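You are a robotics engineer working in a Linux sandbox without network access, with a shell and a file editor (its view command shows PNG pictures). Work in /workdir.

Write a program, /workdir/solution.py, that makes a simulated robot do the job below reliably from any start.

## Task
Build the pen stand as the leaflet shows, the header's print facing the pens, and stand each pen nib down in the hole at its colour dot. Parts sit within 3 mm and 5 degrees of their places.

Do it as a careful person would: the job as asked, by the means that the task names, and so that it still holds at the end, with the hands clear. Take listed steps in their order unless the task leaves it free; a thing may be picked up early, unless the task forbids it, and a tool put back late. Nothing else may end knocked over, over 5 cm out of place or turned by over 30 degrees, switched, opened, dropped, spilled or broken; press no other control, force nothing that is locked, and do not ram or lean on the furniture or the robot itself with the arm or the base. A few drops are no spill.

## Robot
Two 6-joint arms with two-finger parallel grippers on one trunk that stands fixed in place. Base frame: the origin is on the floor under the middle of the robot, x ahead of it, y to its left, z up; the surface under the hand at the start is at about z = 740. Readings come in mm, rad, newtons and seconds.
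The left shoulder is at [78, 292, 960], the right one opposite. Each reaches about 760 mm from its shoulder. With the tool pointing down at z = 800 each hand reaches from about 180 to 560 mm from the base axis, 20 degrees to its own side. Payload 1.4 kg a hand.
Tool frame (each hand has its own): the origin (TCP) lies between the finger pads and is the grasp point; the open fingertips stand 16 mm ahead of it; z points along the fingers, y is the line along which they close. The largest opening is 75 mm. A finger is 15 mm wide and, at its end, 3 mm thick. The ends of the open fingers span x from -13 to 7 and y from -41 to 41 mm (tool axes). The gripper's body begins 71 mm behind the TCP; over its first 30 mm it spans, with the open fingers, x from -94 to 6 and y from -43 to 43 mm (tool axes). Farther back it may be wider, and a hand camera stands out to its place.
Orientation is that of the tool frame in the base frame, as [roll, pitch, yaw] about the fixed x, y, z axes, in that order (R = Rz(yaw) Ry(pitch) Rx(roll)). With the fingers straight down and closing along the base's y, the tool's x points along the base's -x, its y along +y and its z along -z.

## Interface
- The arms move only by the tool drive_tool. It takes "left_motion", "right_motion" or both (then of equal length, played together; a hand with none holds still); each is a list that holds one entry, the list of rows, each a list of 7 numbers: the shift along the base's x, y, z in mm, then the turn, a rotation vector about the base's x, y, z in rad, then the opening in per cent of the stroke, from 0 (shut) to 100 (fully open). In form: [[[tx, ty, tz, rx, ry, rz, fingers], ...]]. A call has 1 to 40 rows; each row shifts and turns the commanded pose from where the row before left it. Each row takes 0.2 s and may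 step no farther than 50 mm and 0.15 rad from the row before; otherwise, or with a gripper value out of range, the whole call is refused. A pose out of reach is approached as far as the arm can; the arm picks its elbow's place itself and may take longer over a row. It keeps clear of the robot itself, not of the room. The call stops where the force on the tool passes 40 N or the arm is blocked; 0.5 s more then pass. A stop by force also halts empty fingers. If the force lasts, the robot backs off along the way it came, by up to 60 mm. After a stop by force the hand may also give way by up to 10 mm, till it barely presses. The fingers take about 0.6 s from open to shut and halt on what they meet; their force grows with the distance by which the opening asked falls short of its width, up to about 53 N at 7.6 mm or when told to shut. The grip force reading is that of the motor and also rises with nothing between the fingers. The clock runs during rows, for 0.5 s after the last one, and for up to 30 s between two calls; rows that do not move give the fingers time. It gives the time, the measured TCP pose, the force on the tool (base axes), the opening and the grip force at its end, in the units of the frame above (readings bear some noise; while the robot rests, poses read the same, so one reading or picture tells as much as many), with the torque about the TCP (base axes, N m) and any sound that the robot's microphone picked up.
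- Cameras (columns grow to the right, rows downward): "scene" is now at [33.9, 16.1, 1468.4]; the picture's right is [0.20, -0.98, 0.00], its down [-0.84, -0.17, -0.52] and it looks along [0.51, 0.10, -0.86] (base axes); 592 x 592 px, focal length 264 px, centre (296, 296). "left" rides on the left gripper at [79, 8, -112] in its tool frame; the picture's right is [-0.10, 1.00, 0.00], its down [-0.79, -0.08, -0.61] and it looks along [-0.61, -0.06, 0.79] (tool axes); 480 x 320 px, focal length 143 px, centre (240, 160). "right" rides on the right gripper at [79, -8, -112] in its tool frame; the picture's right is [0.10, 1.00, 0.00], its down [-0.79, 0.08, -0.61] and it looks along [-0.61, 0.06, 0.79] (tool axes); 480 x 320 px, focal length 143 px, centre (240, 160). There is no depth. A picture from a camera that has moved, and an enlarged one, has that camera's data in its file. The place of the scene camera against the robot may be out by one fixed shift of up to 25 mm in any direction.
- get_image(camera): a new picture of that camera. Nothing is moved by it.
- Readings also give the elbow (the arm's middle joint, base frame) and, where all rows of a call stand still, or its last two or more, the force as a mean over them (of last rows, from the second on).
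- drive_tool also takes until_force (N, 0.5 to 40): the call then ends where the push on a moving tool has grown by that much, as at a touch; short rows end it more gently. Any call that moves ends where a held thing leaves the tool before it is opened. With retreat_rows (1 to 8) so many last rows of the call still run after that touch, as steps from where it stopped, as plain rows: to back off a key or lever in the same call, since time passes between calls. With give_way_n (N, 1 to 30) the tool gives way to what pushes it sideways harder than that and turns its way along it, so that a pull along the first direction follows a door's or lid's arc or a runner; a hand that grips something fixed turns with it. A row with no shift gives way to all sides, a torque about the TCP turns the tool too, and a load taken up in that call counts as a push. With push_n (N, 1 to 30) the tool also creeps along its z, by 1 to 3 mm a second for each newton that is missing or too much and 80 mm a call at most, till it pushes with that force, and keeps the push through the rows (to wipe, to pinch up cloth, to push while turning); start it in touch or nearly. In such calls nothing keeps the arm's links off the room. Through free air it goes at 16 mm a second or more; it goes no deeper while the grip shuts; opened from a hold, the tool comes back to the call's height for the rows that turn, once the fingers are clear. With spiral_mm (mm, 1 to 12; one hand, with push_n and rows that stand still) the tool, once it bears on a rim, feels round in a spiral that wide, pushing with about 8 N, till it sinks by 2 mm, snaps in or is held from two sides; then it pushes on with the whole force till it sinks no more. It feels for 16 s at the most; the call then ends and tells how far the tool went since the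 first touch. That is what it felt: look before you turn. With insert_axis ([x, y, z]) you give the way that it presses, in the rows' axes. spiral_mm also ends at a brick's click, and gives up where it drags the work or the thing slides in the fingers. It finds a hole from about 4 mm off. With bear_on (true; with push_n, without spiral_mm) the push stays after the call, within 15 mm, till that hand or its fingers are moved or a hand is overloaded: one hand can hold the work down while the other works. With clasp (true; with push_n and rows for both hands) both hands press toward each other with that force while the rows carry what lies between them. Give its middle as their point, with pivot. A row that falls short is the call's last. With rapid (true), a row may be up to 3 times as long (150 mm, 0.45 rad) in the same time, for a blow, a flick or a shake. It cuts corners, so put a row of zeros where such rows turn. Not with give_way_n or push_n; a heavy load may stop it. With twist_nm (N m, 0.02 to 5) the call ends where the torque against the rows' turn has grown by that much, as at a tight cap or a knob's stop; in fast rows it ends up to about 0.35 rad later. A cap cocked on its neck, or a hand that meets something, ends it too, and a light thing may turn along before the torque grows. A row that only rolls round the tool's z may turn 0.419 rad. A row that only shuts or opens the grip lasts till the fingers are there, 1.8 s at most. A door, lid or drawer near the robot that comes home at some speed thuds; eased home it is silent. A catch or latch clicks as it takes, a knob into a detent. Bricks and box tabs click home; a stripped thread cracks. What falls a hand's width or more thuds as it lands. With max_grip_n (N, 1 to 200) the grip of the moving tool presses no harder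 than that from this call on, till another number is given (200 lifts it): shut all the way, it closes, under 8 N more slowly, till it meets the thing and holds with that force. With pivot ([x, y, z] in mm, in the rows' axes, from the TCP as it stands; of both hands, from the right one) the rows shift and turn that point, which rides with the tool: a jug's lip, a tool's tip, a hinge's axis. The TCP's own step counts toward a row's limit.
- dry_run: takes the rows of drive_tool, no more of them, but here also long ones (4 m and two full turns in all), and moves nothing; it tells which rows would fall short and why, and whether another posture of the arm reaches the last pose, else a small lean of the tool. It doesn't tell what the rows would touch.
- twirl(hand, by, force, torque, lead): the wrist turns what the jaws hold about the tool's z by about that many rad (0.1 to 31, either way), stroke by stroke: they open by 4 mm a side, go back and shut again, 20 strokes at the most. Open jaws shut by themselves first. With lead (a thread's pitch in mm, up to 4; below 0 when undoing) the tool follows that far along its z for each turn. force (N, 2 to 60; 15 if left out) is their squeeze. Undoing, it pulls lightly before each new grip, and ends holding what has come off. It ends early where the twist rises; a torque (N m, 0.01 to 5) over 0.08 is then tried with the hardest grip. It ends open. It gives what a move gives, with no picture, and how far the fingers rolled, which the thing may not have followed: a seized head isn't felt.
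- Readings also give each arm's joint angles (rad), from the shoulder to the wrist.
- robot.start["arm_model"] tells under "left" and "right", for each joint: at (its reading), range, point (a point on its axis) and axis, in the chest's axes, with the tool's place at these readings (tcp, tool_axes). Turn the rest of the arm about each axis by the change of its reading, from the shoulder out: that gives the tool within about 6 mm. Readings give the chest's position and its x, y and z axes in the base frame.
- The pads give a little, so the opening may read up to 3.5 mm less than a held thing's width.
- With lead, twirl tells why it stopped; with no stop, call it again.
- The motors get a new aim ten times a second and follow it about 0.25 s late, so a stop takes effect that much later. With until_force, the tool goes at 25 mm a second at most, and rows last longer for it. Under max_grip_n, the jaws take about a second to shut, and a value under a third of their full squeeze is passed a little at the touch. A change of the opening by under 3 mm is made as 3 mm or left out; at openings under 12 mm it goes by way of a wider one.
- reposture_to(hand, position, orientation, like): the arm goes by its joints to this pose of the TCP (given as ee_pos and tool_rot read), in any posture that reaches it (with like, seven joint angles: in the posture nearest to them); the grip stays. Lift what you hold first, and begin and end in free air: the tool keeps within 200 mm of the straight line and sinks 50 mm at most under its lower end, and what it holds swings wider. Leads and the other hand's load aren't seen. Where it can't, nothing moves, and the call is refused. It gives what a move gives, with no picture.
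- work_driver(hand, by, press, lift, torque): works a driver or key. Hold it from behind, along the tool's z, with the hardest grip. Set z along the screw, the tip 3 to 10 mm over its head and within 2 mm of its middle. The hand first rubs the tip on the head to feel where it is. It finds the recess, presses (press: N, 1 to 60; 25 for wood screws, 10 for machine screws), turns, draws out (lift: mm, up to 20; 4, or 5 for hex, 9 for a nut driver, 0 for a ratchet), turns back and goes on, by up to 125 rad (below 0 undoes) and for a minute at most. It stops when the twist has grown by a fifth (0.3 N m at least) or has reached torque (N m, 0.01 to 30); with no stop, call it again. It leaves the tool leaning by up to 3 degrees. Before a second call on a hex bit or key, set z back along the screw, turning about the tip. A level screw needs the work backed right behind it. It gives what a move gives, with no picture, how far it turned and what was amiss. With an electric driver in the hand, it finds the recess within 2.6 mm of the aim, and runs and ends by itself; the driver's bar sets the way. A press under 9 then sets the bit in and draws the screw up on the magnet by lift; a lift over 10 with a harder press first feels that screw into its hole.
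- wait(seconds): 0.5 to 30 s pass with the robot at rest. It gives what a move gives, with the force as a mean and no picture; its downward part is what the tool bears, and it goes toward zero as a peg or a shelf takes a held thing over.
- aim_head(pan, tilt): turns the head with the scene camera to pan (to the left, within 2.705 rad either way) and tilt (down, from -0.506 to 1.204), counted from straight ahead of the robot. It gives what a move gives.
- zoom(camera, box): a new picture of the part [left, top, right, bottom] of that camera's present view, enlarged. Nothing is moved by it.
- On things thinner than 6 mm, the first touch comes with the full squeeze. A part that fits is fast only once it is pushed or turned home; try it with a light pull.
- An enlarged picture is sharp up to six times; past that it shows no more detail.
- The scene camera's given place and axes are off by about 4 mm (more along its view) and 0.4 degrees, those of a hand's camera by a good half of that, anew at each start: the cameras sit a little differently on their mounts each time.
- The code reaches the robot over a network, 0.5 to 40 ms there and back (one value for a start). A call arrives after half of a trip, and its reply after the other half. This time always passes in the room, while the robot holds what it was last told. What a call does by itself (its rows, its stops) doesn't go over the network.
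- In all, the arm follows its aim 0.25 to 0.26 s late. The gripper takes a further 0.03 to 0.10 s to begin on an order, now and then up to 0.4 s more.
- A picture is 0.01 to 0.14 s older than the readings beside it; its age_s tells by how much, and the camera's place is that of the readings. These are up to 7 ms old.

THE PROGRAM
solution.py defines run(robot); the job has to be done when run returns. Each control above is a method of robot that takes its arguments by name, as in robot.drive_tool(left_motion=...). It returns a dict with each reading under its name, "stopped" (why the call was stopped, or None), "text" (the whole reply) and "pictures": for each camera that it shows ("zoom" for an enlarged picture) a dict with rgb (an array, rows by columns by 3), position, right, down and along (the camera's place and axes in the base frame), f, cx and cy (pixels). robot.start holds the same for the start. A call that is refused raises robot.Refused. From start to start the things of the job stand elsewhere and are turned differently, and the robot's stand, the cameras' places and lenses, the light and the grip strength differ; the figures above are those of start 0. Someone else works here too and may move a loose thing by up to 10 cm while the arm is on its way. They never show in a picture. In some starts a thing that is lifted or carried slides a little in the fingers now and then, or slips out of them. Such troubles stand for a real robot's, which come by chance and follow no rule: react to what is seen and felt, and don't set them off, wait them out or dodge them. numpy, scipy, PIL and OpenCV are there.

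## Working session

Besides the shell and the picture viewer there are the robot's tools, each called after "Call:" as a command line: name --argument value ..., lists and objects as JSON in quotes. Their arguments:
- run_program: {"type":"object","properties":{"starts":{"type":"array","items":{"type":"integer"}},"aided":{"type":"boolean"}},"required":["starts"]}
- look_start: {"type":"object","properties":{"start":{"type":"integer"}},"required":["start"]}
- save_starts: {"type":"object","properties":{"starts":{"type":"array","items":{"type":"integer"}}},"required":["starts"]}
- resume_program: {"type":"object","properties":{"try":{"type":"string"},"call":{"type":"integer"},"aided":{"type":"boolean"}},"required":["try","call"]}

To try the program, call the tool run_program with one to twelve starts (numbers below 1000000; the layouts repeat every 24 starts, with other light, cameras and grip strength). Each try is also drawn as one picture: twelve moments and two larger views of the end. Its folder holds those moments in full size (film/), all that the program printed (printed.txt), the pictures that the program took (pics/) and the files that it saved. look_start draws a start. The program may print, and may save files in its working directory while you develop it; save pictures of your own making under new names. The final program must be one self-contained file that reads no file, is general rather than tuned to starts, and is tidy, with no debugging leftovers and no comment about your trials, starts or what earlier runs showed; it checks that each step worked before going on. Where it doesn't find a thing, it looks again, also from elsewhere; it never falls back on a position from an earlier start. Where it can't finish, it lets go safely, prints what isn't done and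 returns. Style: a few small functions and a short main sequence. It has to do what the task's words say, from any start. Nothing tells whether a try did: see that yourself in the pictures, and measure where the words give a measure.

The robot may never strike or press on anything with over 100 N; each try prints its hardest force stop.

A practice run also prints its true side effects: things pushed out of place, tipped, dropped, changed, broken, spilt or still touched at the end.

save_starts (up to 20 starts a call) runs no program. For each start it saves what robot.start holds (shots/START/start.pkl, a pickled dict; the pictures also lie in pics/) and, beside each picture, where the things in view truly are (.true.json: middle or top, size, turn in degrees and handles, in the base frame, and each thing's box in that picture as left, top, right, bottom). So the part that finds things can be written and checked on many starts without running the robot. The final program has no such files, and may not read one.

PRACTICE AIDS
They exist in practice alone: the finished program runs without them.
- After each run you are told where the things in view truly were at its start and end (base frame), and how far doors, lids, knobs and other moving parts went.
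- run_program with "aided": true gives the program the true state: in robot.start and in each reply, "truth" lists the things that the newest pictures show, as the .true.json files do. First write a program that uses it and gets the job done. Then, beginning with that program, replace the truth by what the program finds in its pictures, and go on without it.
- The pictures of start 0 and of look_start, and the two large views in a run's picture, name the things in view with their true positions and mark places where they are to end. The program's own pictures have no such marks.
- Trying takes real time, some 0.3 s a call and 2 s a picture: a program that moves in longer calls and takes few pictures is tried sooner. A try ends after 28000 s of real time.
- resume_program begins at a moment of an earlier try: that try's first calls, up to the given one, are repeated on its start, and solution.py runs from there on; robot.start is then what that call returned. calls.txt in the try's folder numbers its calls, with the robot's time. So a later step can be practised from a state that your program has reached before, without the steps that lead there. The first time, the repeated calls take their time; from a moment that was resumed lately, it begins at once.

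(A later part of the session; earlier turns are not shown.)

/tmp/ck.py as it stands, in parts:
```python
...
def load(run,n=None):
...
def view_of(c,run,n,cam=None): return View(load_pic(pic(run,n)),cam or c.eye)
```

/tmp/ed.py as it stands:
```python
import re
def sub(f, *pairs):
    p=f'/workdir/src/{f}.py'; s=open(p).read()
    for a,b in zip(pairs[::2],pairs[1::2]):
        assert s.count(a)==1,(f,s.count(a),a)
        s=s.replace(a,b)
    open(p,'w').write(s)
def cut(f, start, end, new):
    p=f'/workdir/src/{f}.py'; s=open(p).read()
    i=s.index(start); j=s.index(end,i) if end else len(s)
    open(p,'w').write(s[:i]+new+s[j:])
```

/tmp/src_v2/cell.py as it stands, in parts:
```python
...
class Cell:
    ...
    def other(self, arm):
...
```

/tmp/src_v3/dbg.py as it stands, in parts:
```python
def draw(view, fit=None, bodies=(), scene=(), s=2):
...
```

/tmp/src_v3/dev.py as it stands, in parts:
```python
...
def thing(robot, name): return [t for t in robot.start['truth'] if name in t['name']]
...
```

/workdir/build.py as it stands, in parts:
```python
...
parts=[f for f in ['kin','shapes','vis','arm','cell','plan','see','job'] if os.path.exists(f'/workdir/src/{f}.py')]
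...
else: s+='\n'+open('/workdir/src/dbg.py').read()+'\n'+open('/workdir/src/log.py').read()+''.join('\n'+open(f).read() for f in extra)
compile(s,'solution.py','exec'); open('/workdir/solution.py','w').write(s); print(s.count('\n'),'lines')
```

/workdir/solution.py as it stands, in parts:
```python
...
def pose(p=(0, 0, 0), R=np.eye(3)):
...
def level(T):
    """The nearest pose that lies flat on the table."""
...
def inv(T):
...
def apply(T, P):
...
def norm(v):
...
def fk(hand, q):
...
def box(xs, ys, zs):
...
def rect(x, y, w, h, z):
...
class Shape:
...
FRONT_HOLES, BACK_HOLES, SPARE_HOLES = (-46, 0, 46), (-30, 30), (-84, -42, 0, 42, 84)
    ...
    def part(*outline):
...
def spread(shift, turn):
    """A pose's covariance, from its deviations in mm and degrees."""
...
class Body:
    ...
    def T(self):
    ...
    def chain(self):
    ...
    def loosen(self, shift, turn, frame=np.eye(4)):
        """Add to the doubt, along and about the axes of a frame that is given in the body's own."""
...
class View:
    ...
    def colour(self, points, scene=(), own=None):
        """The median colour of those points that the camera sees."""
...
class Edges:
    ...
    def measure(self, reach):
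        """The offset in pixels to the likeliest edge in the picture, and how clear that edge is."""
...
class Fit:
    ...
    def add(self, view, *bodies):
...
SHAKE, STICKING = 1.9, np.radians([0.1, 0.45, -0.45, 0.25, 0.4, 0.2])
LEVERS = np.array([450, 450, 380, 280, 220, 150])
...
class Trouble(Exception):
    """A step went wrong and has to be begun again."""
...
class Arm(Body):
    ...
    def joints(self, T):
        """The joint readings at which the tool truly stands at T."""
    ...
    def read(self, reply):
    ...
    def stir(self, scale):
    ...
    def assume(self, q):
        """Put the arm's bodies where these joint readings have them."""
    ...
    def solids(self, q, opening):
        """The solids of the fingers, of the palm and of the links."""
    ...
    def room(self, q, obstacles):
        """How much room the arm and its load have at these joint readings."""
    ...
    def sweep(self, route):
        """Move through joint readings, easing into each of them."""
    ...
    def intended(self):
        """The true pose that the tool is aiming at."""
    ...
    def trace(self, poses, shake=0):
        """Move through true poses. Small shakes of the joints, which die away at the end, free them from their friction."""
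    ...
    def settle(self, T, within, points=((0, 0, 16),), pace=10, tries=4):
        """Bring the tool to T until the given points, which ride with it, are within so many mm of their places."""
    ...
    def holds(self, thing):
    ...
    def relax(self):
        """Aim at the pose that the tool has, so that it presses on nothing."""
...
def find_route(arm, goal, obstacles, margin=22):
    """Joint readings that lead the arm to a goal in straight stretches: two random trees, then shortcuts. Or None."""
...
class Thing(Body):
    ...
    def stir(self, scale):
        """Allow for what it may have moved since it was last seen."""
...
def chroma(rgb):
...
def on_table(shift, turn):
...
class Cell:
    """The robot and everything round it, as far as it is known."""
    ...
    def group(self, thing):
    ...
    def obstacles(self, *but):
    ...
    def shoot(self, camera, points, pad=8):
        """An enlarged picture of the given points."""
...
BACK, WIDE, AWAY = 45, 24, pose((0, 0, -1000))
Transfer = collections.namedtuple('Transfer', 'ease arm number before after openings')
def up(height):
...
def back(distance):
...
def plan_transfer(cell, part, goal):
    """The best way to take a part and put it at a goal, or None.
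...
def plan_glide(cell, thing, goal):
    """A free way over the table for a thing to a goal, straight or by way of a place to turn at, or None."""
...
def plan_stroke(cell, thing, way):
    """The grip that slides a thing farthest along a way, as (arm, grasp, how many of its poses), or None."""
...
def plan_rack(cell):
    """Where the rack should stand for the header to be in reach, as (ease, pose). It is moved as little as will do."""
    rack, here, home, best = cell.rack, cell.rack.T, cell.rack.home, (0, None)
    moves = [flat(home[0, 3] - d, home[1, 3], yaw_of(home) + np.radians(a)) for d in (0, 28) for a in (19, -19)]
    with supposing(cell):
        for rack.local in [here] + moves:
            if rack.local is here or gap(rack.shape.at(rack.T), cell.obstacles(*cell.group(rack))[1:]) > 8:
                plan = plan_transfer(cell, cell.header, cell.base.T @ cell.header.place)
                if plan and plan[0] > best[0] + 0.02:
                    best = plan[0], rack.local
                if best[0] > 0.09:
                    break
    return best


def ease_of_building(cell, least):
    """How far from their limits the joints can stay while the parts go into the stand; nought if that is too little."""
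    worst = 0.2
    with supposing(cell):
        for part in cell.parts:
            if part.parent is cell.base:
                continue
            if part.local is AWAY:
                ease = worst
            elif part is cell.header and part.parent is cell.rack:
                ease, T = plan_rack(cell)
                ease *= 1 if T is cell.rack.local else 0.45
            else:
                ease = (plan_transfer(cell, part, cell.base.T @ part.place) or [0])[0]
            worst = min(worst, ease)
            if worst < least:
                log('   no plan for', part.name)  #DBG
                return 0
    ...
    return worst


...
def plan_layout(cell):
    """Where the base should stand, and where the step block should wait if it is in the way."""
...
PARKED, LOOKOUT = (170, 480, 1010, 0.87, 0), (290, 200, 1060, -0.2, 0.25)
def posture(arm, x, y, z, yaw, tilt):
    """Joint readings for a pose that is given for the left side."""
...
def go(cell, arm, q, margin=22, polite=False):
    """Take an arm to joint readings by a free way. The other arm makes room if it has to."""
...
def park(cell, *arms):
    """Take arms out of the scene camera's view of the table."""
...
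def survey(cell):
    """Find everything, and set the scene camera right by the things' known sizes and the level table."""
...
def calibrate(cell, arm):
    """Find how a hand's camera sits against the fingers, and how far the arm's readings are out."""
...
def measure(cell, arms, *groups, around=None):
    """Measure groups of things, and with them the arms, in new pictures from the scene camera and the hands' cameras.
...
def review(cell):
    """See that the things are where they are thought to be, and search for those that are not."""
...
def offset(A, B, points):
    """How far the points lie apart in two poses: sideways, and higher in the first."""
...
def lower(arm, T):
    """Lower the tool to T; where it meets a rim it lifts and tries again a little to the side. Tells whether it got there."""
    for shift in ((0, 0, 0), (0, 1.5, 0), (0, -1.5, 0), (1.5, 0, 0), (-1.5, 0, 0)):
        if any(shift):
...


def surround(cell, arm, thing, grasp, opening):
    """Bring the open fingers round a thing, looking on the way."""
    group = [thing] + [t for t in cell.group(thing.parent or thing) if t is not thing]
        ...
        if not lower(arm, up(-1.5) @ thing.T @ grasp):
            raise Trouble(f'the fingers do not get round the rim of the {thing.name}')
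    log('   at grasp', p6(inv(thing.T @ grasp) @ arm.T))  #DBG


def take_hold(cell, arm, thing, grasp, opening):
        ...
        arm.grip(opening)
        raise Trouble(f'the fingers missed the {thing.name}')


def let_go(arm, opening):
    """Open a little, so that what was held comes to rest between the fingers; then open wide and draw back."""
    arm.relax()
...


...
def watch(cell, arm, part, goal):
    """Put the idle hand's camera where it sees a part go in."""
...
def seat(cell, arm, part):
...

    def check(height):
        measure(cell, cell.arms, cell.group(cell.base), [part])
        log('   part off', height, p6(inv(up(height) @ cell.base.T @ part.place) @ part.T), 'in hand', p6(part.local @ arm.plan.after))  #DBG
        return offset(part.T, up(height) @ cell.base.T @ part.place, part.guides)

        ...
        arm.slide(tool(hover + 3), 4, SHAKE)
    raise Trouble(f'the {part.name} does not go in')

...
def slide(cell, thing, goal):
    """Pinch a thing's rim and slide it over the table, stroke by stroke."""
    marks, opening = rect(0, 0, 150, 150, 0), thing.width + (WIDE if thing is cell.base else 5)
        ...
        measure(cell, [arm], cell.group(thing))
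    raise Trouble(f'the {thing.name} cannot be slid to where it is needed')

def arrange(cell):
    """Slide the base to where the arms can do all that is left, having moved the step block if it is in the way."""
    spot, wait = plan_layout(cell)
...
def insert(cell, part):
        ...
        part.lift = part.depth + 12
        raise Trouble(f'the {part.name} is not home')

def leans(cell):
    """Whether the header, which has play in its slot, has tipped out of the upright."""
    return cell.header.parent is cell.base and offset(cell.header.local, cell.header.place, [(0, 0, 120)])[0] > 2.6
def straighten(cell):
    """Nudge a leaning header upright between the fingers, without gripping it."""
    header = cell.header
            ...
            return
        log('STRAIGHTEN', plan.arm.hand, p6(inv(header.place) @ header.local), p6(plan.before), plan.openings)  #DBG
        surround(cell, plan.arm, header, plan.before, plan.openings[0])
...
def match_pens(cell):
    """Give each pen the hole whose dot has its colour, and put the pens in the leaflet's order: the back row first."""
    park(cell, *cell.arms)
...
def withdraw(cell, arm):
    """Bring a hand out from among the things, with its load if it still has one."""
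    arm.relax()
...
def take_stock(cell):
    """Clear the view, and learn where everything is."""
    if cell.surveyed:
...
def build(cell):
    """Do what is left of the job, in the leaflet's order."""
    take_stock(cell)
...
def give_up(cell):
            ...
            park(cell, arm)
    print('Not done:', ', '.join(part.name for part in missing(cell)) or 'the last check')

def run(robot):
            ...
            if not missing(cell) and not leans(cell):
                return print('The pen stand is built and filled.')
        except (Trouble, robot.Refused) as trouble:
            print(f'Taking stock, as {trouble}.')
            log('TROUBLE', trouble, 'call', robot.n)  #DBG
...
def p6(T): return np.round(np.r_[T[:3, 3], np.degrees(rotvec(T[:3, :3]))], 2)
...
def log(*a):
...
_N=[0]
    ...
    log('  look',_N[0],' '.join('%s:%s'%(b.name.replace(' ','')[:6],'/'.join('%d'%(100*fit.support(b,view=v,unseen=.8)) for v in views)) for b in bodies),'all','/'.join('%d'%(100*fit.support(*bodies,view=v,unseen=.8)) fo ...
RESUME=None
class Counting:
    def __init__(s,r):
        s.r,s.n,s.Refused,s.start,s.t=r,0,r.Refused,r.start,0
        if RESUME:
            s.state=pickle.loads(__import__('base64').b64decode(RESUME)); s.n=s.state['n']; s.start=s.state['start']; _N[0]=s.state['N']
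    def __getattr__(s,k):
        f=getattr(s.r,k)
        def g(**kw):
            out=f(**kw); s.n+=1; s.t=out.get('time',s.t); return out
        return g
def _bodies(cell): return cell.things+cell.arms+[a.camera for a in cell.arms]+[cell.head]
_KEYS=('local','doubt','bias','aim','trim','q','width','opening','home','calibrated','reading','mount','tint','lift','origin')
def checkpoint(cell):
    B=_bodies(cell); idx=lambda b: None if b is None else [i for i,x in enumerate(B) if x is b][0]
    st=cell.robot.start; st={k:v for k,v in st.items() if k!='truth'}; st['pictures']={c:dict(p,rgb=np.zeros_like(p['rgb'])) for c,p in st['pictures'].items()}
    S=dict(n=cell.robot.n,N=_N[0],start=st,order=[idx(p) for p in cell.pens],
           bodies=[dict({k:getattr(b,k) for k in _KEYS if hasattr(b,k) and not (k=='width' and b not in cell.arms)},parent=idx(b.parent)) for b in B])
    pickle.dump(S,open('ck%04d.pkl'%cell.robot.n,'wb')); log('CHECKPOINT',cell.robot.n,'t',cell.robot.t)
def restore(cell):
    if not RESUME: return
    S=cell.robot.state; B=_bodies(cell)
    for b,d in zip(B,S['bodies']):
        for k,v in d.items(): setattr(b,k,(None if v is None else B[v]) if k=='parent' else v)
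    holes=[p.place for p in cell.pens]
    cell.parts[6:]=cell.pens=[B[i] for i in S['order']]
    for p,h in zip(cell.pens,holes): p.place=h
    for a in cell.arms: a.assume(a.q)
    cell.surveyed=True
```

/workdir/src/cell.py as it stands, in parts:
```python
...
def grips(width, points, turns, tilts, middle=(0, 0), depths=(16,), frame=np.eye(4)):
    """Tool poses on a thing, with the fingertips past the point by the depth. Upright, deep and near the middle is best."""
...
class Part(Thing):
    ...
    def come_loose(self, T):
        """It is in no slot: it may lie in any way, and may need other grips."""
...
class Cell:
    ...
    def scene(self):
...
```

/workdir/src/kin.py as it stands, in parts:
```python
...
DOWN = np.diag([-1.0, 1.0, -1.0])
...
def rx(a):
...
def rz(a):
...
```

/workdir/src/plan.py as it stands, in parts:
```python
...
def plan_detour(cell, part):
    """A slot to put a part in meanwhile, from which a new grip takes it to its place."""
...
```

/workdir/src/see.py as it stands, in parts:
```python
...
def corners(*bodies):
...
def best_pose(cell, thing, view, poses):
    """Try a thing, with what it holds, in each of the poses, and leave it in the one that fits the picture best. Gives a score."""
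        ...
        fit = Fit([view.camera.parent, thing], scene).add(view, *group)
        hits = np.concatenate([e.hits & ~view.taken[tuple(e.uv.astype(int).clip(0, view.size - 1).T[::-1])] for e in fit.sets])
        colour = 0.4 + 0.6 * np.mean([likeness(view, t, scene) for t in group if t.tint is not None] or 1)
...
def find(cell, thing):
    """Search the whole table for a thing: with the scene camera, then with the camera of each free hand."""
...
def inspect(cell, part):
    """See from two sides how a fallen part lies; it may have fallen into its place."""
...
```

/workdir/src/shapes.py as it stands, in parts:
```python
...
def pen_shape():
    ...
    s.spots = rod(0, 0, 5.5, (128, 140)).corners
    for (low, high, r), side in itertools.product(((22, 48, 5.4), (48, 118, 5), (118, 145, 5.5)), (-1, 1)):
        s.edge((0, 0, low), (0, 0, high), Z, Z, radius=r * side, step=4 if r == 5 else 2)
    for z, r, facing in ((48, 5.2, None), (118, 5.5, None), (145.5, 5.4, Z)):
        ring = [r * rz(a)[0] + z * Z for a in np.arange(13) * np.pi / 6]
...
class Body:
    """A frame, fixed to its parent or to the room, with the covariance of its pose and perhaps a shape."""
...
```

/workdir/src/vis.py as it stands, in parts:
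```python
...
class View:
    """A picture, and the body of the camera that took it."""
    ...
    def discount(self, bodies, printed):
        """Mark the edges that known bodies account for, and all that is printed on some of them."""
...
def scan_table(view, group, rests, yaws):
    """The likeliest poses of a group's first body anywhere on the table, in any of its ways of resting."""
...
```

```bash
cd /workdir; cat > src/job.py <<'EOF'


# ---------------------------------------------------------------- gripping and placing

def lower(arm, T):
    """Lower the tool to T; where it meets a rim it lifts and tries again a little to the side. Tells whether it got there."""
    for shift in ((0, 0, 0), (0, 1.5, 0), (0, -1.5, 0), (1.5, 0, 0), (-1.5, 0, 0)):
        if any(shift):
            above = up(arm.T[2, 3] - T[2, 3] + 4) @ T
            arm.trace([above, above @ pose(shift), above @ pose(shift)], SHAKE)
        arm.slide(T @ pose(shift), 3, SHAKE)
        log('    lower', shift, p6(inv(T) @ arm.T), round(arm.T[2, 3] - T[2, 3], 1))  #DBG
        if arm.T[2, 3] - T[2, 3] < 3.2:
            return True
    return False


def surround(cell, arm, thing, grasp, opening):
    """Bring the open fingers round a thing, looking on the way."""
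    arm.grip(opening)
    go(cell, arm, arm.joints(thing.T @ grasp @ back(BACK)))
    measure(cell, [arm], cell.group(thing))
    arm.settle(thing.T @ grasp @ back(14), 2)
    measure(cell, [arm], cell.group(thing), around=apply(thing.T @ grasp, box(*[(-60, 60)] * 3).corners))
    if thing in cell.parts:
        arm.settle(thing.T @ grasp, 1.3, tries=3)
    else:
        arm.settle(thing.T @ grasp @ back(7), 0.8)
        if not lower(arm, up(-1.5) @ thing.T @ grasp):
            raise Trouble(f'the fingers do not get round the rim of the {thing.name}')
    log('   at grasp', p6(inv(thing.T @ grasp) @ arm.T))  #DBG


def take_hold(cell, arm, thing, grasp, width, opening):
    surround(cell, arm, thing, grasp, opening)
    arm.grip(0)
    log('   width', thing.name, arm.width)  #DBG
    if not arm.holds(width):
        arm.grip(opening)
        raise Trouble(f'the fingers missed the {thing.name}')


def let_go(arm, opening):
    """Open a little, so that what was held comes to rest between the fingers; then open wide and draw back."""
    arm.relax()
    arm.load = None
    if opening > arm.width + 8:
        arm.grip(arm.width + 4.5)
    arm.grip(opening)
    arm.slide(arm.T @ back(BACK), 7, SHAKE)


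def pick(cell, part, plan):
    """Grip a part and lift it clear of its berth. Should that have to be done again, another grip is preferred."""
    arm, grip, berth = plan.arm, part.grips[plan.number], part.berth
    log('PICK', part.name, arm.hand, round(plan.ease, 2), p6(plan.before), plan.openings)  #DBG
    part.grips[plan.number] = grip._replace(merit=grip.merit - 0.1)
    take_hold(cell, arm, part, plan.before, plan.width, plan.openings[0])
    berth.parent, berth.local = part.parent, part.local @ plan.before @ inv(plan.after)
    part.parent, part.local, part.doubt, arm.load, arm.plan = arm, inv(plan.after), spread(0, 0), part, plan
    part.loosen((2, 0.7, 2), (0.8, 1.5, 0.8), plan.after)
    for _ in range(2):
        short = berth.lift + offset(berth.T, part.T, part.guides)[1]
        if short > 8:
            arm.settle(up(short) @ arm.T, 4, pace=5, tries=2)
            measure(cell, [arm], [part])
            log('   in hand', p6(part.local @ plan.after), arm.width)  #DBG


def seat(cell, arm, part, slot):
    """Bring a held part over a slot by sight and lower it in."""
    def tool(height):
        return up(height) @ slot.T @ inv(part.local)

    def check(height):
        measure(cell, cell.arms, *[cell.group(holder) for holder in slot.chain()[1:]], [part])
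        log('   part off', height, p6(inv(up(height) @ slot.T) @ part.T), 'in hand', p6(part.local @ arm.plan.after))  #DBG
        return offset(part.T, up(height) @ slot.T, part.guides)

    hover = slot.depth + 4
    for height in (slot.lift, hover, hover):
        part.stir(3)
        check(height)
        for n in range(4):
            arm.settle(tool(hover + 3 * (n == 0)), 1.2 if n == 0 else 0.6, apply(part.local, part.guides), pace=5, tries=3)
            if check(hover)[0] < (3 if not slot.parent else 0.9 if n else 0.5):
                break
        if all(lower(arm, tool(h)) for h in np.linspace(slot.depth - 7, slot.fall, 1 + slot.depth // 30)):
            arm.slide(tool(slot.fall - 2), 3, SHAKE)
            aside, above = check(0)
            if not slot.parent or aside < 2.7 and above < slot.fall + 2.5:
                return
        arm.slide(tool(hover + 3), 4, SHAKE)
    raise Trouble(f'the {part.name} does not go in')


def deliver(cell, part, slot):
    """Put a part into a slot, with the other hand's camera looking on, and see that it sits there."""
    plan = plan_transfer(cell, part, slot)
    if not plan:
        raise Trouble(f'no hand can take the {part.name} there')
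    arm = plan.arm
    if arm.load:
        part.local, arm.plan = inv(plan.after), plan
    else:
        pick(cell, part, plan)
    sabotage(cell, arm, part, slot)  #DBG
    go(cell, arm, arm.joints(slot.far() @ inv(part.local)))
    watch(cell, arm.other, part, slot)
    seat(cell, arm, part, slot)
    part.sit(slot)
    part.doubt = spread((0.7, 0.7, 1.5), np.multiply(part.wobble, 5) + 0.3) if slot.parent else spread((3, 3, 0.5), (0.5, 0.5, 2))
    let_go(arm, plan.openings[1])
    measure(cell, cell.arms, cell.group(part))
    log('SEATED', part.name, p6(inv(slot.local) @ part.local))  #DBG
    if slot.parent and max(offset(part.local, slot.local, part.guides)) > 4:
        part.come_loose(part.T)
        raise Trouble(f'the {part.name} is not home')


# ---------------------------------------------------------------- the steps of the job

def slide(cell, thing, goal):
    """Pinch a thing's rim and slide it over the table, stroke by stroke."""
    marks = rect(0, 0, 150, 150, 0)
    for _ in range(5):
        if offset(thing.T, goal, marks)[0] < 6:
            return
        way = plan_glide(cell, thing, goal)
        stroke = way is not None and plan_stroke(cell, thing, way)
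        if not stroke:
            break
        arm, (grasp, _, width), n = stroke
        opening = width + (WIDE if thing is cell.base else 5)
        log('STROKE', thing.name, arm.hand, p6(grasp), n, len(way), p6(way[n - 1]))  #DBG
        take_hold(cell, arm, thing, grasp, width, opening)
        arm.trace(way[:n] @ grasp, SHAKE)
        for attempt in range(3):
            thing.local, thing.doubt = level(arm.T @ inv(grasp)), on_table(4, 3) + spread(0.5, 0.3)
            measure(cell, [arm], cell.group(thing))
            log('   slid', p6(inv(way[n - 1]) @ thing.T))  #DBG
            if attempt == 2 or n < len(way) or offset(thing.T, goal, marks)[0] < 3:
                break
            arm.slide(level(goal) @ inv(level(thing.T)) @ arm.intended(), 4, SHAKE)
        let_go(arm, opening)
        thing.local, thing.doubt = level(thing.T), on_table(2, 1)
        measure(cell, [arm], cell.group(thing))
    raise Trouble(f'the {thing.name} cannot be slid to where it is needed')


def arrange(cell):
    """Slide the base to where the arms can do all that is left, having moved the step block if it is in the way."""
    spot, wait = plan_layout(cell)
    if wait:
        deliver(cell, cell.block, wait)
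    slide(cell, cell.base, spot)


def insert(cell, part):
    """Put a part into the stand; by way of another slot if no one grip will do."""
    if part is cell.header and part.parent is cell.rack:
        slide(cell, cell.rack, plan_rack(cell)[1])
    if not plan_transfer(cell, part, part.place):
        deliver(cell, part, plan_detour(cell, part))
    deliver(cell, part, part.place)


def leans(cell):
    """Whether the header, which has play in its slot, has tipped out of the upright."""
    return cell.header.parent is cell.base and offset(cell.header.T, cell.header.place.T, [(0, 0, 120)])[0] > 2.6


def straighten(cell):
    """Nudge a leaning header upright between the fingers, without gripping it."""
    header = cell.header
    for _ in range(2):
        plan = leans(cell) and plan_transfer(cell, header, header.place)
        if not plan:
            return
        log('STRAIGHTEN', plan.arm.hand, p6(inv(header.place.local) @ header.local), p6(plan.before), plan.openings)  #DBG
        surround(cell, plan.arm, header, plan.before, plan.openings[0])
        plan.arm.grip(plan.width + 4)
        plan.arm.settle(header.place.T @ plan.before, 1, pace=3)
        let_go(plan.arm, plan.openings[1])
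        header.sit(header.place)
        header.stir(5)
        measure(cell, [plan.arm], cell.group(cell.base))
        log('   now', p6(inv(header.place.local) @ header.local))  #DBG


def match_pens(cell):
    """Give each pen the hole whose dot has its colour, and put the pens in the leaflet's order: the back row first."""
    park(cell, *cell.arms)
    for holder in (cell.base, cell.tray):
        measure(cell, [], cell.group(holder))
    spots = [(cell.header, (x, -1.5, 126.5), 4) for x in BACK_HOLES] + [(cell.base, (x, -70, 11), 3) for x in FRONT_HOLES]
    spots = [apply(thing.T, np.add(p, [r * np.array([np.cos(a), 0, np.sin(a)]) for a in range(12)])) for thing, p, r in spots]
    caps = [apply(pen.T, [(0, 0, z) for z in range(124, 143, 2)]) for pen in cell.pens]
    dots, tints = ([view.colour(points) for view in [cell.shoot(cell.eye, np.vstack(sets))] for points in sets] for sets in (spots, caps))
    log('dots', np.round(dots).tolist(), 'caps', np.round(tints).tolist())  #DBG
    cost = norm(np.array([chroma(c) for c in dots])[:, None] - [chroma(c) for c in tints])
    order, holes = linear_sum_assignment(cost)[1], [pen.place for pen in cell.pens]
    log('order', order, cost.round(2).tolist())  #DBG
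    cell.parts[6:] = cell.pens = [cell.pens[k] for k in order]
    for pen, k, hole in zip(cell.pens, order, holes):
        pen.tint, pen.place = tints[k], hole


def withdraw(cell, arm):
    """Bring a hand out from among the things, with its load if it still has one."""
    arm.relax()
    if arm.load and not arm.holds(arm.plan.width):
        arm.load.come_loose(AWAY)
        arm.load = None
    if not arm.load and arm.opening < 12:
        arm.grip(arm.width + 8)
    if arm.room(arm.q, cell.obstacles(arm.load)) < 8:
        with contextlib.suppress(Trouble):
            arm.slide(up(arm.load.place.depth + 10) @ arm.T if arm.load else arm.T @ back(30), 6, SHAKE)


def take_stock(cell):
    """Clear the view, and learn where everything is."""
    if cell.surveyed:
        for arm in cell.arms:
            withdraw(cell, arm)
        park(cell, *cell.arms)
        review(cell)
    else:
        survey(cell)
    for arm in cell.arms:
        if not arm.calibrated:
            calibrate(cell, arm)


def missing(cell):
    return [part for part in cell.parts if part.parent is not cell.base]


def build(cell):
    """Do what is left of the job, in the leaflet's order."""
    take_stock(cell)
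    if cell.block in missing(cell):
        arrange(cell)
    while todo := missing(cell):
        checkpoint(cell)  #DBG
        straighten(cell)
        if todo[0].tint is None:
            match_pens(cell)
        else:
            insert(cell, todo[0])
    checkpoint(cell)  #DBG
    straighten(cell)
    park(cell, *cell.arms)
    review(cell)
    log('END', *(f'\n   {p.name} {p6(inv(p.place.local) @ p.local)}' for p in cell.parts))  #DBG


def put_away(cell, arm):
    """Put what a hand holds back where it came from. Failing that, lower it till it meets something and let it go."""
    with contextlib.suppress(Trouble):
        deliver(cell, arm.load, arm.load.berth)
    if arm.load:
        with contextlib.suppress(Trouble):
            while (room := arm.room(arm.q, cell.obstacles(arm.load))) > 2:
                arm.slide(up(-room) @ arm.intended(), 5)
        let_go(arm, arm.width + 10)


def give_up(cell):
    """Empty the hands and take them away."""
    for arm in cell.arms:
        with contextlib.suppress(Trouble, cell.robot.Refused):
            withdraw(cell, arm)
            if arm.load:
                put_away(cell, arm)
            park(cell, arm)
    print('Not done:', ', '.join(part.name for part in missing(cell)) or 'the last check')


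def run(robot):
    robot = Counting(robot)  #DBG
    cell = Cell(robot)
    restore(cell)  #DBG
    for _ in range(8):
        try:
            build(cell)
            if not missing(cell) and not leans(cell):
                return print('The pen stand is built and filled.')
        except (Trouble, robot.Refused) as trouble:
            print(f'Taking stock, as {trouble}.')
            log('TROUBLE', trouble, 'call', robot.n)  #DBG
    give_up(cell)
EOF
cat > /tmp/e6.py <<'EOF'
exec(open('/tmp/ed.py').read())
sub('plan', "cell.rack.home, (0, None)", "cell.rack.home, (0, cell.rack.T)",
 "            if part.local is AWAY:\n", "            if part.local is AWAY or part.fallen or part.parent in cell.arms:\n")
cut('log', "RESUME=None", None, '''RESUME=None
POST=None
DROPS={}
def sabotage(cell, arm, part, slot):
    k=DROPS.get(cell.robot.key, DROPS.get(None, {})).get(cell.parts.index(part))
    if k is None or getattr(part,'dropped',0) or slot is not part.place: return
    part.dropped=1
    beside = np.concatenate([*arm.other.solids(arm.other.q, arm.other.width)])
    route=find_route(arm, arm.joints(slot.far() @ inv(part.local)), np.concatenate([cell.obstacles(arm.load), beside]), 15) or [arm.q]
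    pts=[arm.q]+route; L=np.cumsum([0]+[norm((b-a)*LEVERS) for a,b in zip(pts,pts[1:])]); s=k*L[-1]
    q=np.array([np.interp(s,L,[p[j] for p in pts]) for j in range(6)])
    arm.sweep([p for p,l in zip(pts[1:],L[1:]) if l<s]+[q]); log('SABOTAGE',part.name,p6(part.T))
    w=arm.width; arm.grip(w+10); arm.grip(0)
    raise Trouble('test drop')
class Counting:
    def __init__(s,r):
        s.r,s.n,s.Refused,s.start,s.t=r,0,r.Refused,r.start,0
        if RESUME:
            s.state=pickle.loads(__import__('base64').b64decode(RESUME)); s.n=s.state['n']; s.start=s.state['start']; _N[0]=s.state['N']
        s.key=None
    def __getattr__(s,k):
        f=getattr(s.r,k)
        def g(**kw):
            out=f(**kw); s.n+=1; s.t=out.get('time',s.t); return out
        return g
def _bodies(cell): return cell.things+cell.arms+[a.camera for a in cell.arms]+[cell.head]
_KEYS=('local','doubt','bias','aim','trim','q','width','opening','home','calibrated','reading','mount','tint','fallen','dropped')
def checkpoint(cell):
    B=_bodies(cell); idx=lambda b: None if b is None else [i for i,x in enumerate(B) if x is b][0]
    st=cell.robot.start; st={k:v for k,v in st.items() if k!='truth'}; st['pictures']={c:dict(p,rgb=np.zeros_like(p['rgb'])) for c,p in st['pictures'].items()}
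    S=dict(n=cell.robot.n,N=_N[0],start=st,order=[idx(p) for p in cell.pens],plans=[a.plan and tuple(a.plan._replace(arm=None)) for a in cell.arms],
           bodies=[dict({k:getattr(b,k) for k in _KEYS if hasattr(b,k)},parent=idx(b.parent)) for b in B])
    pickle.dump(S,open('ck%04d.pkl'%cell.robot.n,'wb')); log('CHECKPOINT',cell.robot.n,'t',cell.robot.t)
def restore(cell):
    if not RESUME: return
    S=cell.robot.state; B=_bodies(cell)
    holes=[p.place for p in cell.pens]
    cell.parts[6:]=cell.pens=[B[i] for i in S['order']]
    for p,h in zip(cell.pens,holes): p.place=h
    for b,d in zip(B,S['bodies']):
        if d.get('fallen'): b.come_loose(AWAY)
        if b in cell.parts and d['parent']==0: b.sit(b.place)
        for k,v in d.items():
            if k in _KEYS+('parent',): setattr(b,k,(None if v is None else B[v]) if k=='parent' else v)
        if b.parent in cell.arms and b in cell.parts: b.parent.load=b
    for a,p in zip(cell.arms,S.get('plans',[None]*2)): a.plan=p and Transfer(*p)._replace(arm=a)
    for a in cell.arms: a.assume(a.q)
    cell.surveyed=True
    if POST: exec(POST, globals(), dict(cell=cell))
def parked_now(cell, n):
    cell.robot.n=n
    for a in cell.arms:
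        a.read(cell.robot.r.start); a.aim=fk(a.hand,posture(a,*PARKED)); a.opening=a.width; a.trim=np.zeros(6)
''')
EOF
python3 /tmp/e6.py; python3 build.py; cat > resume.py <<'EOF'
import sys,base64,zlib,re
# python3 resume.py runs/017_start1/ck0123.pkl [POST code] : embed a checkpoint in the dev solution.py
s=open('/workdir/solution.py').read()
b=base64.b64encode(zlib.compress(open(sys.argv[1],'rb').read())).decode()
s=s.replace('RESUME=None','RESUME=%r'%b).replace("__import__('base64').b64decode(RESUME)","__import__('zlib').decompress(__import__('base64').b64decode(RESUME))")
if len(sys.argv)>2: s=s.replace('POST=None','POST=%r'%sys.argv[2])
open('/workdir/solution.py','w').write(s)
EOF
cat pic.py lk.py; sed -n 436,452p runs/019_start40/calls.txt | cut -c1-200; tail -30 runs/019_start40/log.txt | cut -c1-200
```

```text
1796 lines
import sys,os,re
# pic.py run callnumber -> file of that zoom call
def pic(run,n):
    d='/workdir/runs/'+run
    z=[int(l.split()[0]) for l in open(d+'/calls.txt') if l.split()[-1]=='zoom']
    fs=sorted((f for f in os.listdir(d+'/pics') if f.endswith('zoom.png')),key=lambda f:int(f.split('_')[0]))
    return d+'/pics/'+fs[len(fs)-len(z)+z.index(n)]
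if __name__=='__main__':
    import cv2,numpy as np
    ims=[cv2.imread(pic(*(lambda r,n:(r,int(n)))(*a.split(':')))) for a in sys.argv[1:]]
    cv2.imwrite('/tmp/a.jpg',np.hstack([cv2.resize(i,(i.shape[1]*592//i.shape[0],592)) for i in ims]))
import sys,cv2,numpy as np
# lk.py run n1 n2 ... : stack look pictures
d='/workdir/runs/'+sys.argv[1]
ims=[cv2.imread(f'{d}/look{int(n):03d}.jpg') for n in sys.argv[2:]]
W=max(i.shape[1] for i in ims)
if W<=700:
    ims=[np.pad(i,((0,0),(0,W-i.shape[1]),(0,0))) for i in ims]+[np.zeros((400,W,3),np.uint8)]*(len(ims)%2)
    out=np.vstack([np.hstack(ims[k:k+2]) for k in range(0,len(ims),2)])
else: out=np.vstack([np.pad(i,((0,0),(0,W-i.shape[1]),(0,0))) for i in ims])
cv2.imwrite('/tmp/a.jpg',out,[cv2.IMWRITE_JPEG_QUALITY,92])
436 691.6 s zoom
437 691.7 s zoom
438 700.3 s drive_tool
439 701.5 s drive_tool
440 702.6 s drive_tool
441 704.0 s drive_tool
442 708.7 s drive_tool
443 714.5 s drive_tool
444 714.5 s zoom
445 714.7 s zoom
446 714.8 s zoom
447 714.9 s zoom
448 715.0 s zoom
449 715.2 s zoom
450 720.1 s drive_tool
451 720.2 s zoom
452 725.0 s drive_tool
   route left 1 30 60 59
   route right 1 45 56 60
find pen right [0.37 0.37 0.   0.  ] [ 579.51 -320.14  740.      0.      0.    142.5 ]
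TROUBLE the pen is not to be seen call 497
   route right 1 30 60 56
  look 116 base:99 rights:94 leftsi:95 stepbl:97 header:90 frontp:98 backpl:98 pen:95 pen:92 all 97 z 0.5
   review right side panel 0.94
   review left side panel 0.96
   review step block 0.98
   review header 0.91
   review front plate 0.99
   review back plate 0.99
   review pen 0.96
   review pen 0.92
  look 117 rack:98 all 98 z 0.3
  look 118 plater:93 all 93 z 0.2
  look 119 penblo:90 pen:83 pen:83 all 86 z 0.3
   review pen 0.83
   review pen 0.84
  look 120 pen:32 all 32 z 0.2
   SUSPECTS ['pen']
  look 121 pen:32 all 32 z 0.2
find pen scene [0.29 0.29 0.29 0.29] [ 467.52 -363.93  740.      0.     -0.     45.  ]
   route left 1 45 60 60
find pen left [0.28 0.27 0.27 0.27] [ 534.44 -170.69  740.     -0.     -0.    -90.  ]
   route left 1 30 60 59
   route right 1 45 57 60
find pen right [0.37 0.37 0.37 0.36] [ 614.09 -328.81  740.      0.      0.    142.5 ]
TROUBLE the pen is not to be seen call 511
   route right 1 30 60 56
```

```bash
cd /workdir; cat > /tmp/t7.py <<'EOF'
exec(open('/tmp/ck.py').read())
log=print
import time
for run,ck,n,name in (('019_start40',424,449,None),('019_start42',None,304,None)):
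    if ck is None: ck=max(int(f[-8:-4]) for f in glob.glob(f'/workdir/runs/{run}/ck*.pkl') if int(f[-8:-4])<294)
    c=load(run,ck); part=missing(c)[0]; print(run,ck,part.name)
    for a in c.arms: a.assume(posture(a,*PARKED))
    part.come_loose(AWAY)
    v=view_of(c,run,n); t=time.time()
    v.discount([t for t in c.things if t not in c.group(part)],(c.leaflet,c.header))
    P=scan_table(v,c.group(part),part.rests,part.yaws); print(time.time()-t)
    for T in P: print(p6(T), apply(T,part.shape.middle))
    print(best_pose(c,part,v,P+[part.berth.T,part.place.T]), apply(part.T,part.shape.middle), time.time()-t)
    cv2.imwrite(f'/tmp/{run}.jpg',draw(v,None,[part],c.scene()))
a,b=(cv2.imread(f'/tmp/019_start{k}.jpg') for k in (40,42)); cv2.imwrite('/tmp/a.jpg',np.hstack([a[300:1000],b[300:1000]]))
EOF
python3 /tmp/t7.py
```

```text
019_start40 424 pen
1.4552156925201416
[306.68 -95.63 745.5   52.44  78.48 -52.44] [ 335.  -164.   745.5]
[ 372.32 -250.37  745.5   -85.5    57.13   85.5 ] [ 344.  -182.   745.5]
[ 585.85 -346.48  745.5   -58.11   75.73   58.11] [ 605.  -275.   745.5]
[ 594.85 -298.48  745.5   -58.11   75.73   58.11] [ 614.  -227.   745.5]
[ 624.15 -191.52  745.5    80.18   61.52  -80.18] [ 605.  -263.   745.5]
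[ 642.15 -128.52  745.5    80.18   61.52  -80.18] [ 623.  -200.   745.5]
[ 624.15 -146.52  745.5    80.18   61.52  -80.18] [ 605.  -218.   745.5]
[488.66 162.63 745.5  -74.77  65.57  74.77] [479.  236.  745.5]
[ 315.68 -122.63  745.5    52.44   78.48  -52.44] [ 344.  -191.   745.5]
[469.34 318.37 745.5   63.73  72.67 -63.73] [479.  245.  745.5]
[ 623.66 -162.63  745.5    74.77   65.57  -74.77] [ 614.  -236.   745.5]
[ 596.   -189.    745.5    69.28   69.28  -69.28] [ 596.  -263.   745.5]
find pen scene [[7.729900994800124e+18, 0.08], [7.379837383237173e+18, 0.07], [62.46, 0.61], [45.49, 0.54]] [ 451.78 -392.73  739.58    1.32    0.34   84.52]
0.08301711532304872 [ 453.12 -393.61  813.57] 1.6388533115386963
019_start42 258 front plate
1.5586035251617432
[ 416.  -365.   740.     0.     0.    67.5] [ 416. -365.  743.]
[ 416.  -365.   740.    -0.    -0.  -112.5] [ 416. -365.  743.]
[488. 338. 740.   0.   0.  75.] [488. 338. 743.]
[ 488.  338.  740.   -0.   -0. -105.] [488. 338. 743.]
[524.  347.  740.    0.    0.   82.5] [524. 347. 743.]
[209. 284. 740.   0.   0.  90.] [209. 284. 743.]
[209. 401. 740.   0.   0.  90.] [209. 401. 743.]
[ 299. -293.  740.   -0.   -0.  -90.] [ 299. -293.  743.]
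[209. 284. 740.  -0.  -0. -90.] [209. 284. 743.]
[506. 320. 740.   0.   0.  75.] [506. 320. 743.]
[ 515.  347.  740.   -0.   -0. -105.] [515. 347. 743.]
[ 299. -329.  740.   -0.   -0.  -90.] [ 299. -329.  743.]
find front plate scene [[1.4456078545578052e+19, 0.34], [1.3473578114736312e+19, 0.14], [9.46866326672471e+18, 0.16], [8.724129776362295e+18, 0.2]] [207.46 286.51 740.73   3.81   4.25 -88.7 ]
0.34433790998285424 [207.47 286.24 743.71] 1.8066794872283936<string>:62: RuntimeWarning: overflow encountered in scalar subtract
```

View /tmp/a.jpg

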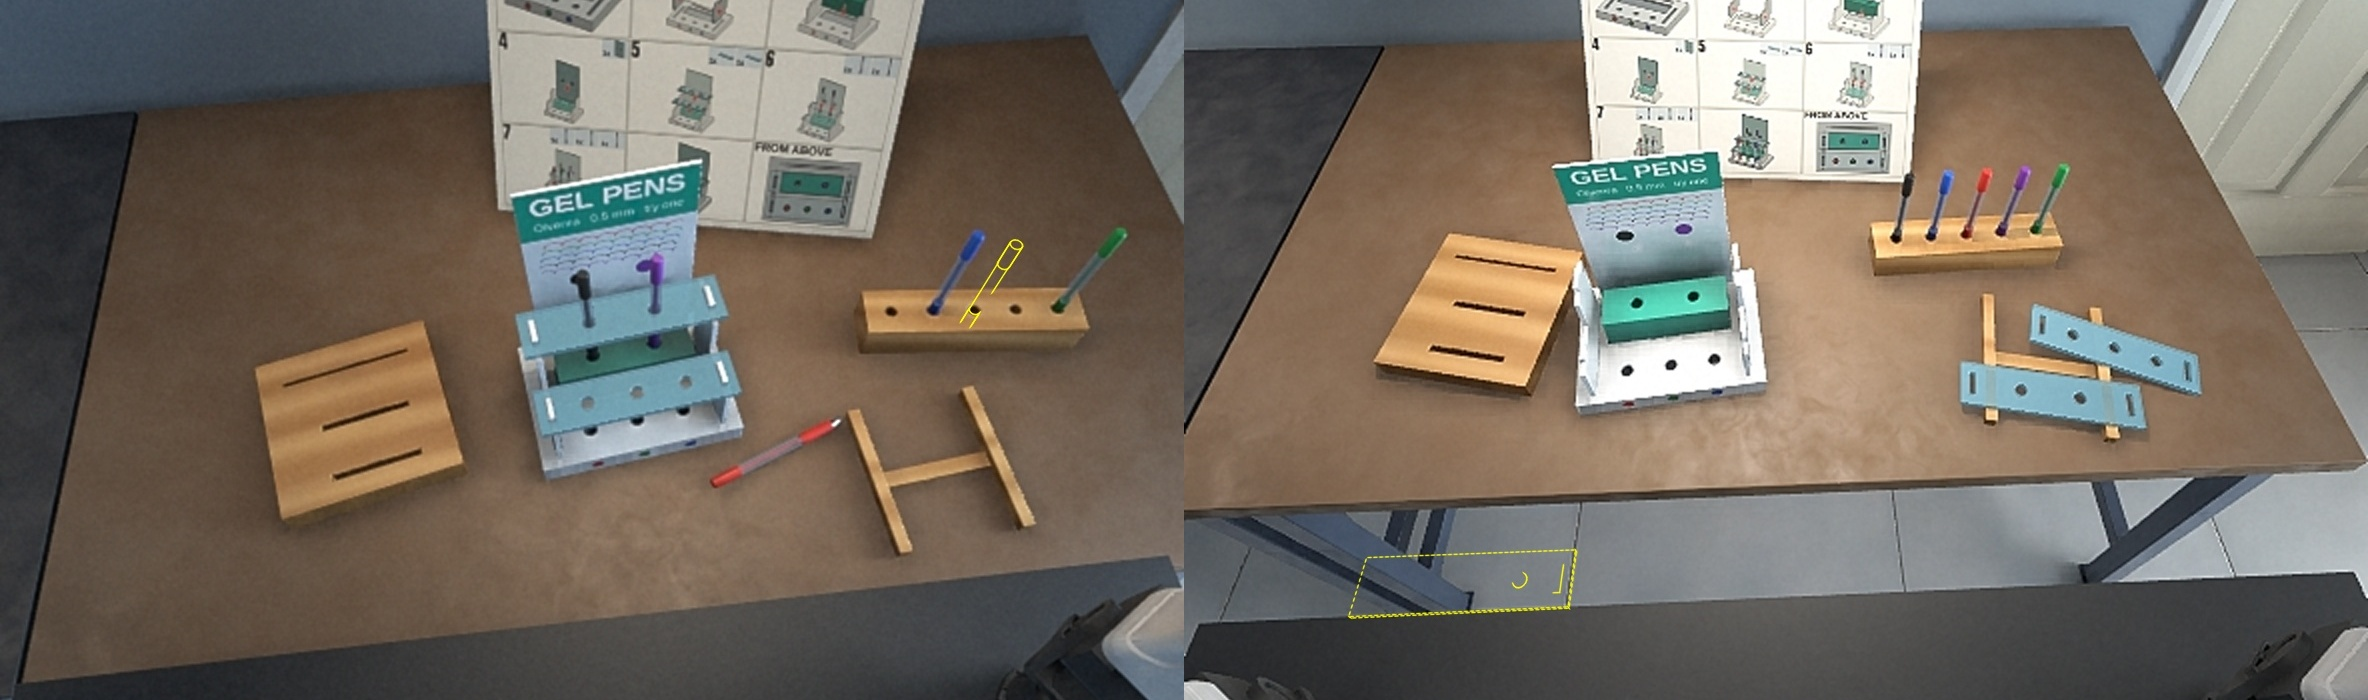

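```bash
cd /workdir; cat > /tmp/e7.py <<'EOF'
exec(open('/tmp/ed.py').read())
sub('see', "e.hits & ~view.taken[tuple(e.uv.astype(int).clip(0, view.size - 1).T[::-1])] for e in fit.sets])",
  "e.hits & (view.taken[tuple(e.uv.astype(int).clip(0, view.size - 1).T[::-1])] == 0) for e in fit.sets])")
EOF
python3 /tmp/e7.py; python3 /tmp/t7.py | grep -v '^\['
cat > /tmp/x1.py <<'EOF'
def run(robot):
    robot=Counting(robot); cell=Cell(robot); restore(cell)
    part=missing(cell)[0]; part.come_loose(AWAY)
    find(cell,part)
    arm=cell.arms[1]
    v=cell.shoot(cell.eye,corners(part)); cv2.imwrite('eye.png',draw(v,None,[part],cell.scene()))
    inspect(cell,part)
    go(cell,arm,arm.joints(pose(apply(part.T,part.shape.middle)+(0,0,70),rz(0.3)@DOWN)))
    fit=measure(cell,[arm],[part])
    v=cell.shoot(arm.camera,corners(part)); cv2.imwrite('hand.png',draw(v,None,[part],cell.scene()))
    pickle.dump((v.rgb,v.f,v.c,arm.camera.T,part.T),open('pen.pkl','wb'))
EOF
python3 build.py /tmp/x1.py; python3 resume.py runs/019_start40/ck0424.pkl "parked_now(cell,443)"
```

```text
019_start40 424 pen
1.4577715396881104
find pen scene [[62.46, 0.61], [45.49, 0.54], [39.89, 0.36], [37.7, 0.35]] [ 314.24 -109.01  743.88   55.36   84.63  -49.08]
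0.6116108141447368 [ 343.77 -176.3   735.16] 1.6394309997558594
019_start42 258 front plate
1.468921184539795
find front plate scene [[68.73, 0.63], [68.73, 0.63], [21.93, 0.51], [16.08, 0.28]] [ 414.66 -368.89  739.88    5.67    3.11 -109.52]
0.6342486075178392 [ 414.54 -369.14  742.87] 1.7044367790222168
1808 lines
```

Call:
resume_program --try "019_start40" --call 443 --aided true

```text
start 40: the program ran to its end; ended at 736 s after 11 calls; force stops 0; side effects: none; picture: runs/020_start40/film.png
truly, at the start (base frame, mm): pen stand base middle [453.0, -60.0, 751.0], turned -103.0 degrees; side panel middle [354.0, 207.0, 809.0], turned 13.0 degrees; side panel middle [408.0, 217.0, 809.0], turned -167.0 degrees; header board middle [470.0, 241.0, 871.0], turned -77.0 degrees; step block middle [268.0, -125.0, 763.0], turned 31.0 degrees; three-hole plate middle [339.0, -319.0, 757.0], turned -84.0 degrees; two-hole plate middle [259.0, -328.0, 757.0], turned -84.0 degrees; stick pen middle [461.0, -311.0, 820.0], turned -96.0 degrees; stick pen middle [457.0, -353.0, 820.0], turned -96.0 degrees; stick pen middle [453.0, -395.0, 820.0], turned -96.0 degrees; stick pen middle [449.0, -436.0, 820.0], turned -96.0 degrees; stick pen middle [445.0, -478.0, 820.0], turned -96.0 degrees; plate rest middle [299.0, -323.0, 747.0], turned -84.0 degrees; slotted block middle [411.0, 227.0, 753.0], turned -77.0 degrees; pen block middle [453.0, -393.0, 760.0], turned -96.0 degrees
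truly, at the end (base frame, mm): pen stand base middle [414.0, -37.0, 751.0], turned -83.0 degrees; side panel middle [414.0, -118.0, 805.0], turned -83.0 degrees; side panel middle [394.0, 41.0, 805.0], turned -83.0 degrees; header board middle [469.0, -31.0, 867.0], turned -83.0 degrees; step block middle [432.0, -35.0, 779.0], turned 97.0 degrees; three-hole plate middle [375.0, -42.0, 815.0], turned -83.0 degrees; two-hole plate middle [431.0, -35.0, 857.0], turned -83.0 degrees; stick pen middle [426.0, -5.0, 858.0], turned -53.0 degrees; stick pen middle [456.0, -353.0, 820.0], turned -95.0 degrees; stick pen middle [335.0, -176.0, 746.0], turned 22.0 degrees; stick pen middle [434.0, -65.0, 858.0], turned -38.0 degrees; stick pen middle [445.0, -479.0, 820.0], turned -95.0 degrees; plate rest middle [299.0, -323.0, 747.0], turned -84.0 degrees; pen block middle [452.0, -393.0, 760.0], turned -95.0 degrees; leaflet middle [718.0, -142.0, 873.0], turned -102.0 degrees; long ruler middle [408.0, 737.0, 867.0], turned -96.0 degrees
```

```bash
cd /workdir; cat runs/020_start40/log.txt; python3 -c "
import cv2,numpy as np
a,b=(cv2.imread('runs/020_start40/%s.png'%n) for n in ('eye','hand'))
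print(a.shape,b.shape)
cv2.imwrite('/tmp/a.jpg',np.hstack([cv2.resize(a,(640,640)),b]),[1,93])"
```

```text
find pen scene [[62.07, 0.63], [55.37, 0.52], [41.69, 0.53], [36.69, 0.35]] [ 368.17 -247.66  745.28  -85.36   58.51   83.97]
find pen scene [[88.57, 0.82], [88.57, 0.82], [72.52, 0.77]] [ 367.96 -248.54  746.09  -84.85   57.97   84.5 ]
   watch 33 [np.float64(0.852), np.float64(0.962), np.float64(0.966)] False
   route right 2 22 57 38
  look 89 base:98/96 rights:96/84 leftsi:93/84 stepbl:96/90 header:81/98 frontp:98/95 backpl:98/95 pen:93/96 pen:90/97 pen:94/95 all 95/94 z 3.4
FALLEN pen [ 368.02 -248.48  745.68  -84.67   57.71   84.72] [ 341.03 -179.57  745.78]
   route right 2 30 38 56
   route right 2 22 57 12
  look 90 pen:94/81 all 94/81 z 2.3
(1184, 1184, 3) (640, 960, 3)
```

View /tmp/a.jpg

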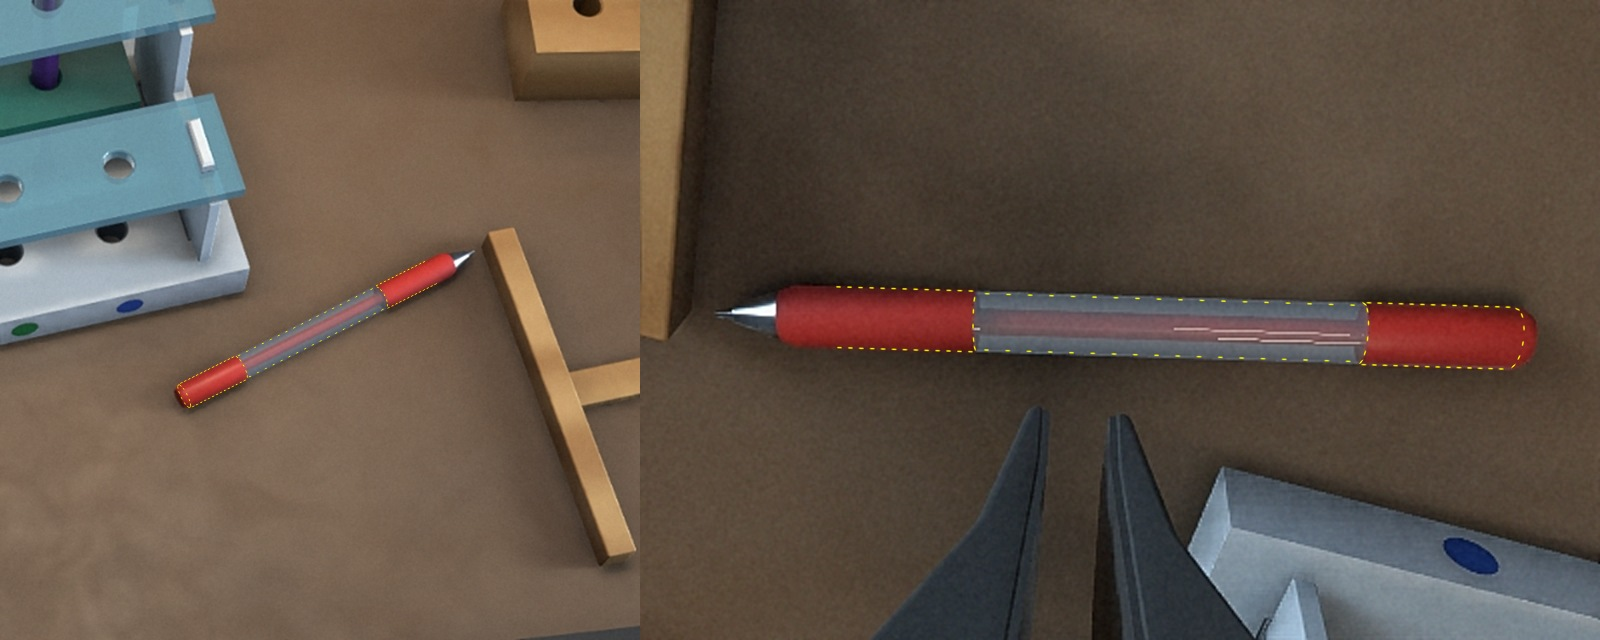

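```bash
cd /workdir; cat > /tmp/e8.py <<'EOF'
exec(open('/tmp/ed.py').read())
sub('shapes', "    for (low, high, r), side in itertools.product(((22, 48, 5.4), (48, 118, 5), (118, 145, 5.5)), (-1, 1)):\n",
 "    nib = [(z, z + 2, 0.36 * z - 0.1) for z in (4, 6, 8, 10)]\n    for (low, high, r), side in itertools.product((*nib, (15, 48, 5.4), (48, 118, 5), (118, 145, 5.5)), (-1, 1)):\n",
 "((48, 5.2, None), (118, 5.5, None), (145.5, 5.4, Z))", "((12.3, 4, None), (48, 5.2, None), (118, 5.5, None), (145.5, 5.4, Z))")
EOF
python3 /tmp/e8.py; cat > /tmp/t8.py <<'EOF'
exec(open('/tmp/ck.py').read())
log=print
c=load('019_start40',424); part=missing(c)[0]; part.come_loose(AWAY)
rgb,f,cc,C,T=pickle.load(open('/workdir/runs/020_start40/pen.pkl','rb'))
v=View(dict(rgb=rgb,f=f,cx=cc[0]+.5,cy=cc[1]+.5),Body(C,parent=Body(np.eye(4),doubt=spread(0,0))))
for T0 in (T, T@pose((0,0,166),rx(np.pi))):
    print(best_pose(c,part,v,[T0]))
part.local=T
cv2.imwrite('/tmp/a.jpg',draw(v,None,[part],[],s=4)[400:900,:1900])
EOF
python3 /tmp/t8.py; python3 build.py; python3 resume.py runs/019_start40/ck0424.pkl "parked_now(cell,443); missing(cell)[0].come_loose(AWAY)"
```

```text
find pen  [[80.05, 0.75]] [ 367.44 -248.34  747.03  -84.48   57.3    84.98]
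0.7465768992399969
find pen  [[82.84, 0.79]] [ 307.39 -102.65  753.49   54.28   81.77  -50.57]
0.786956184166522
1797 lines
```

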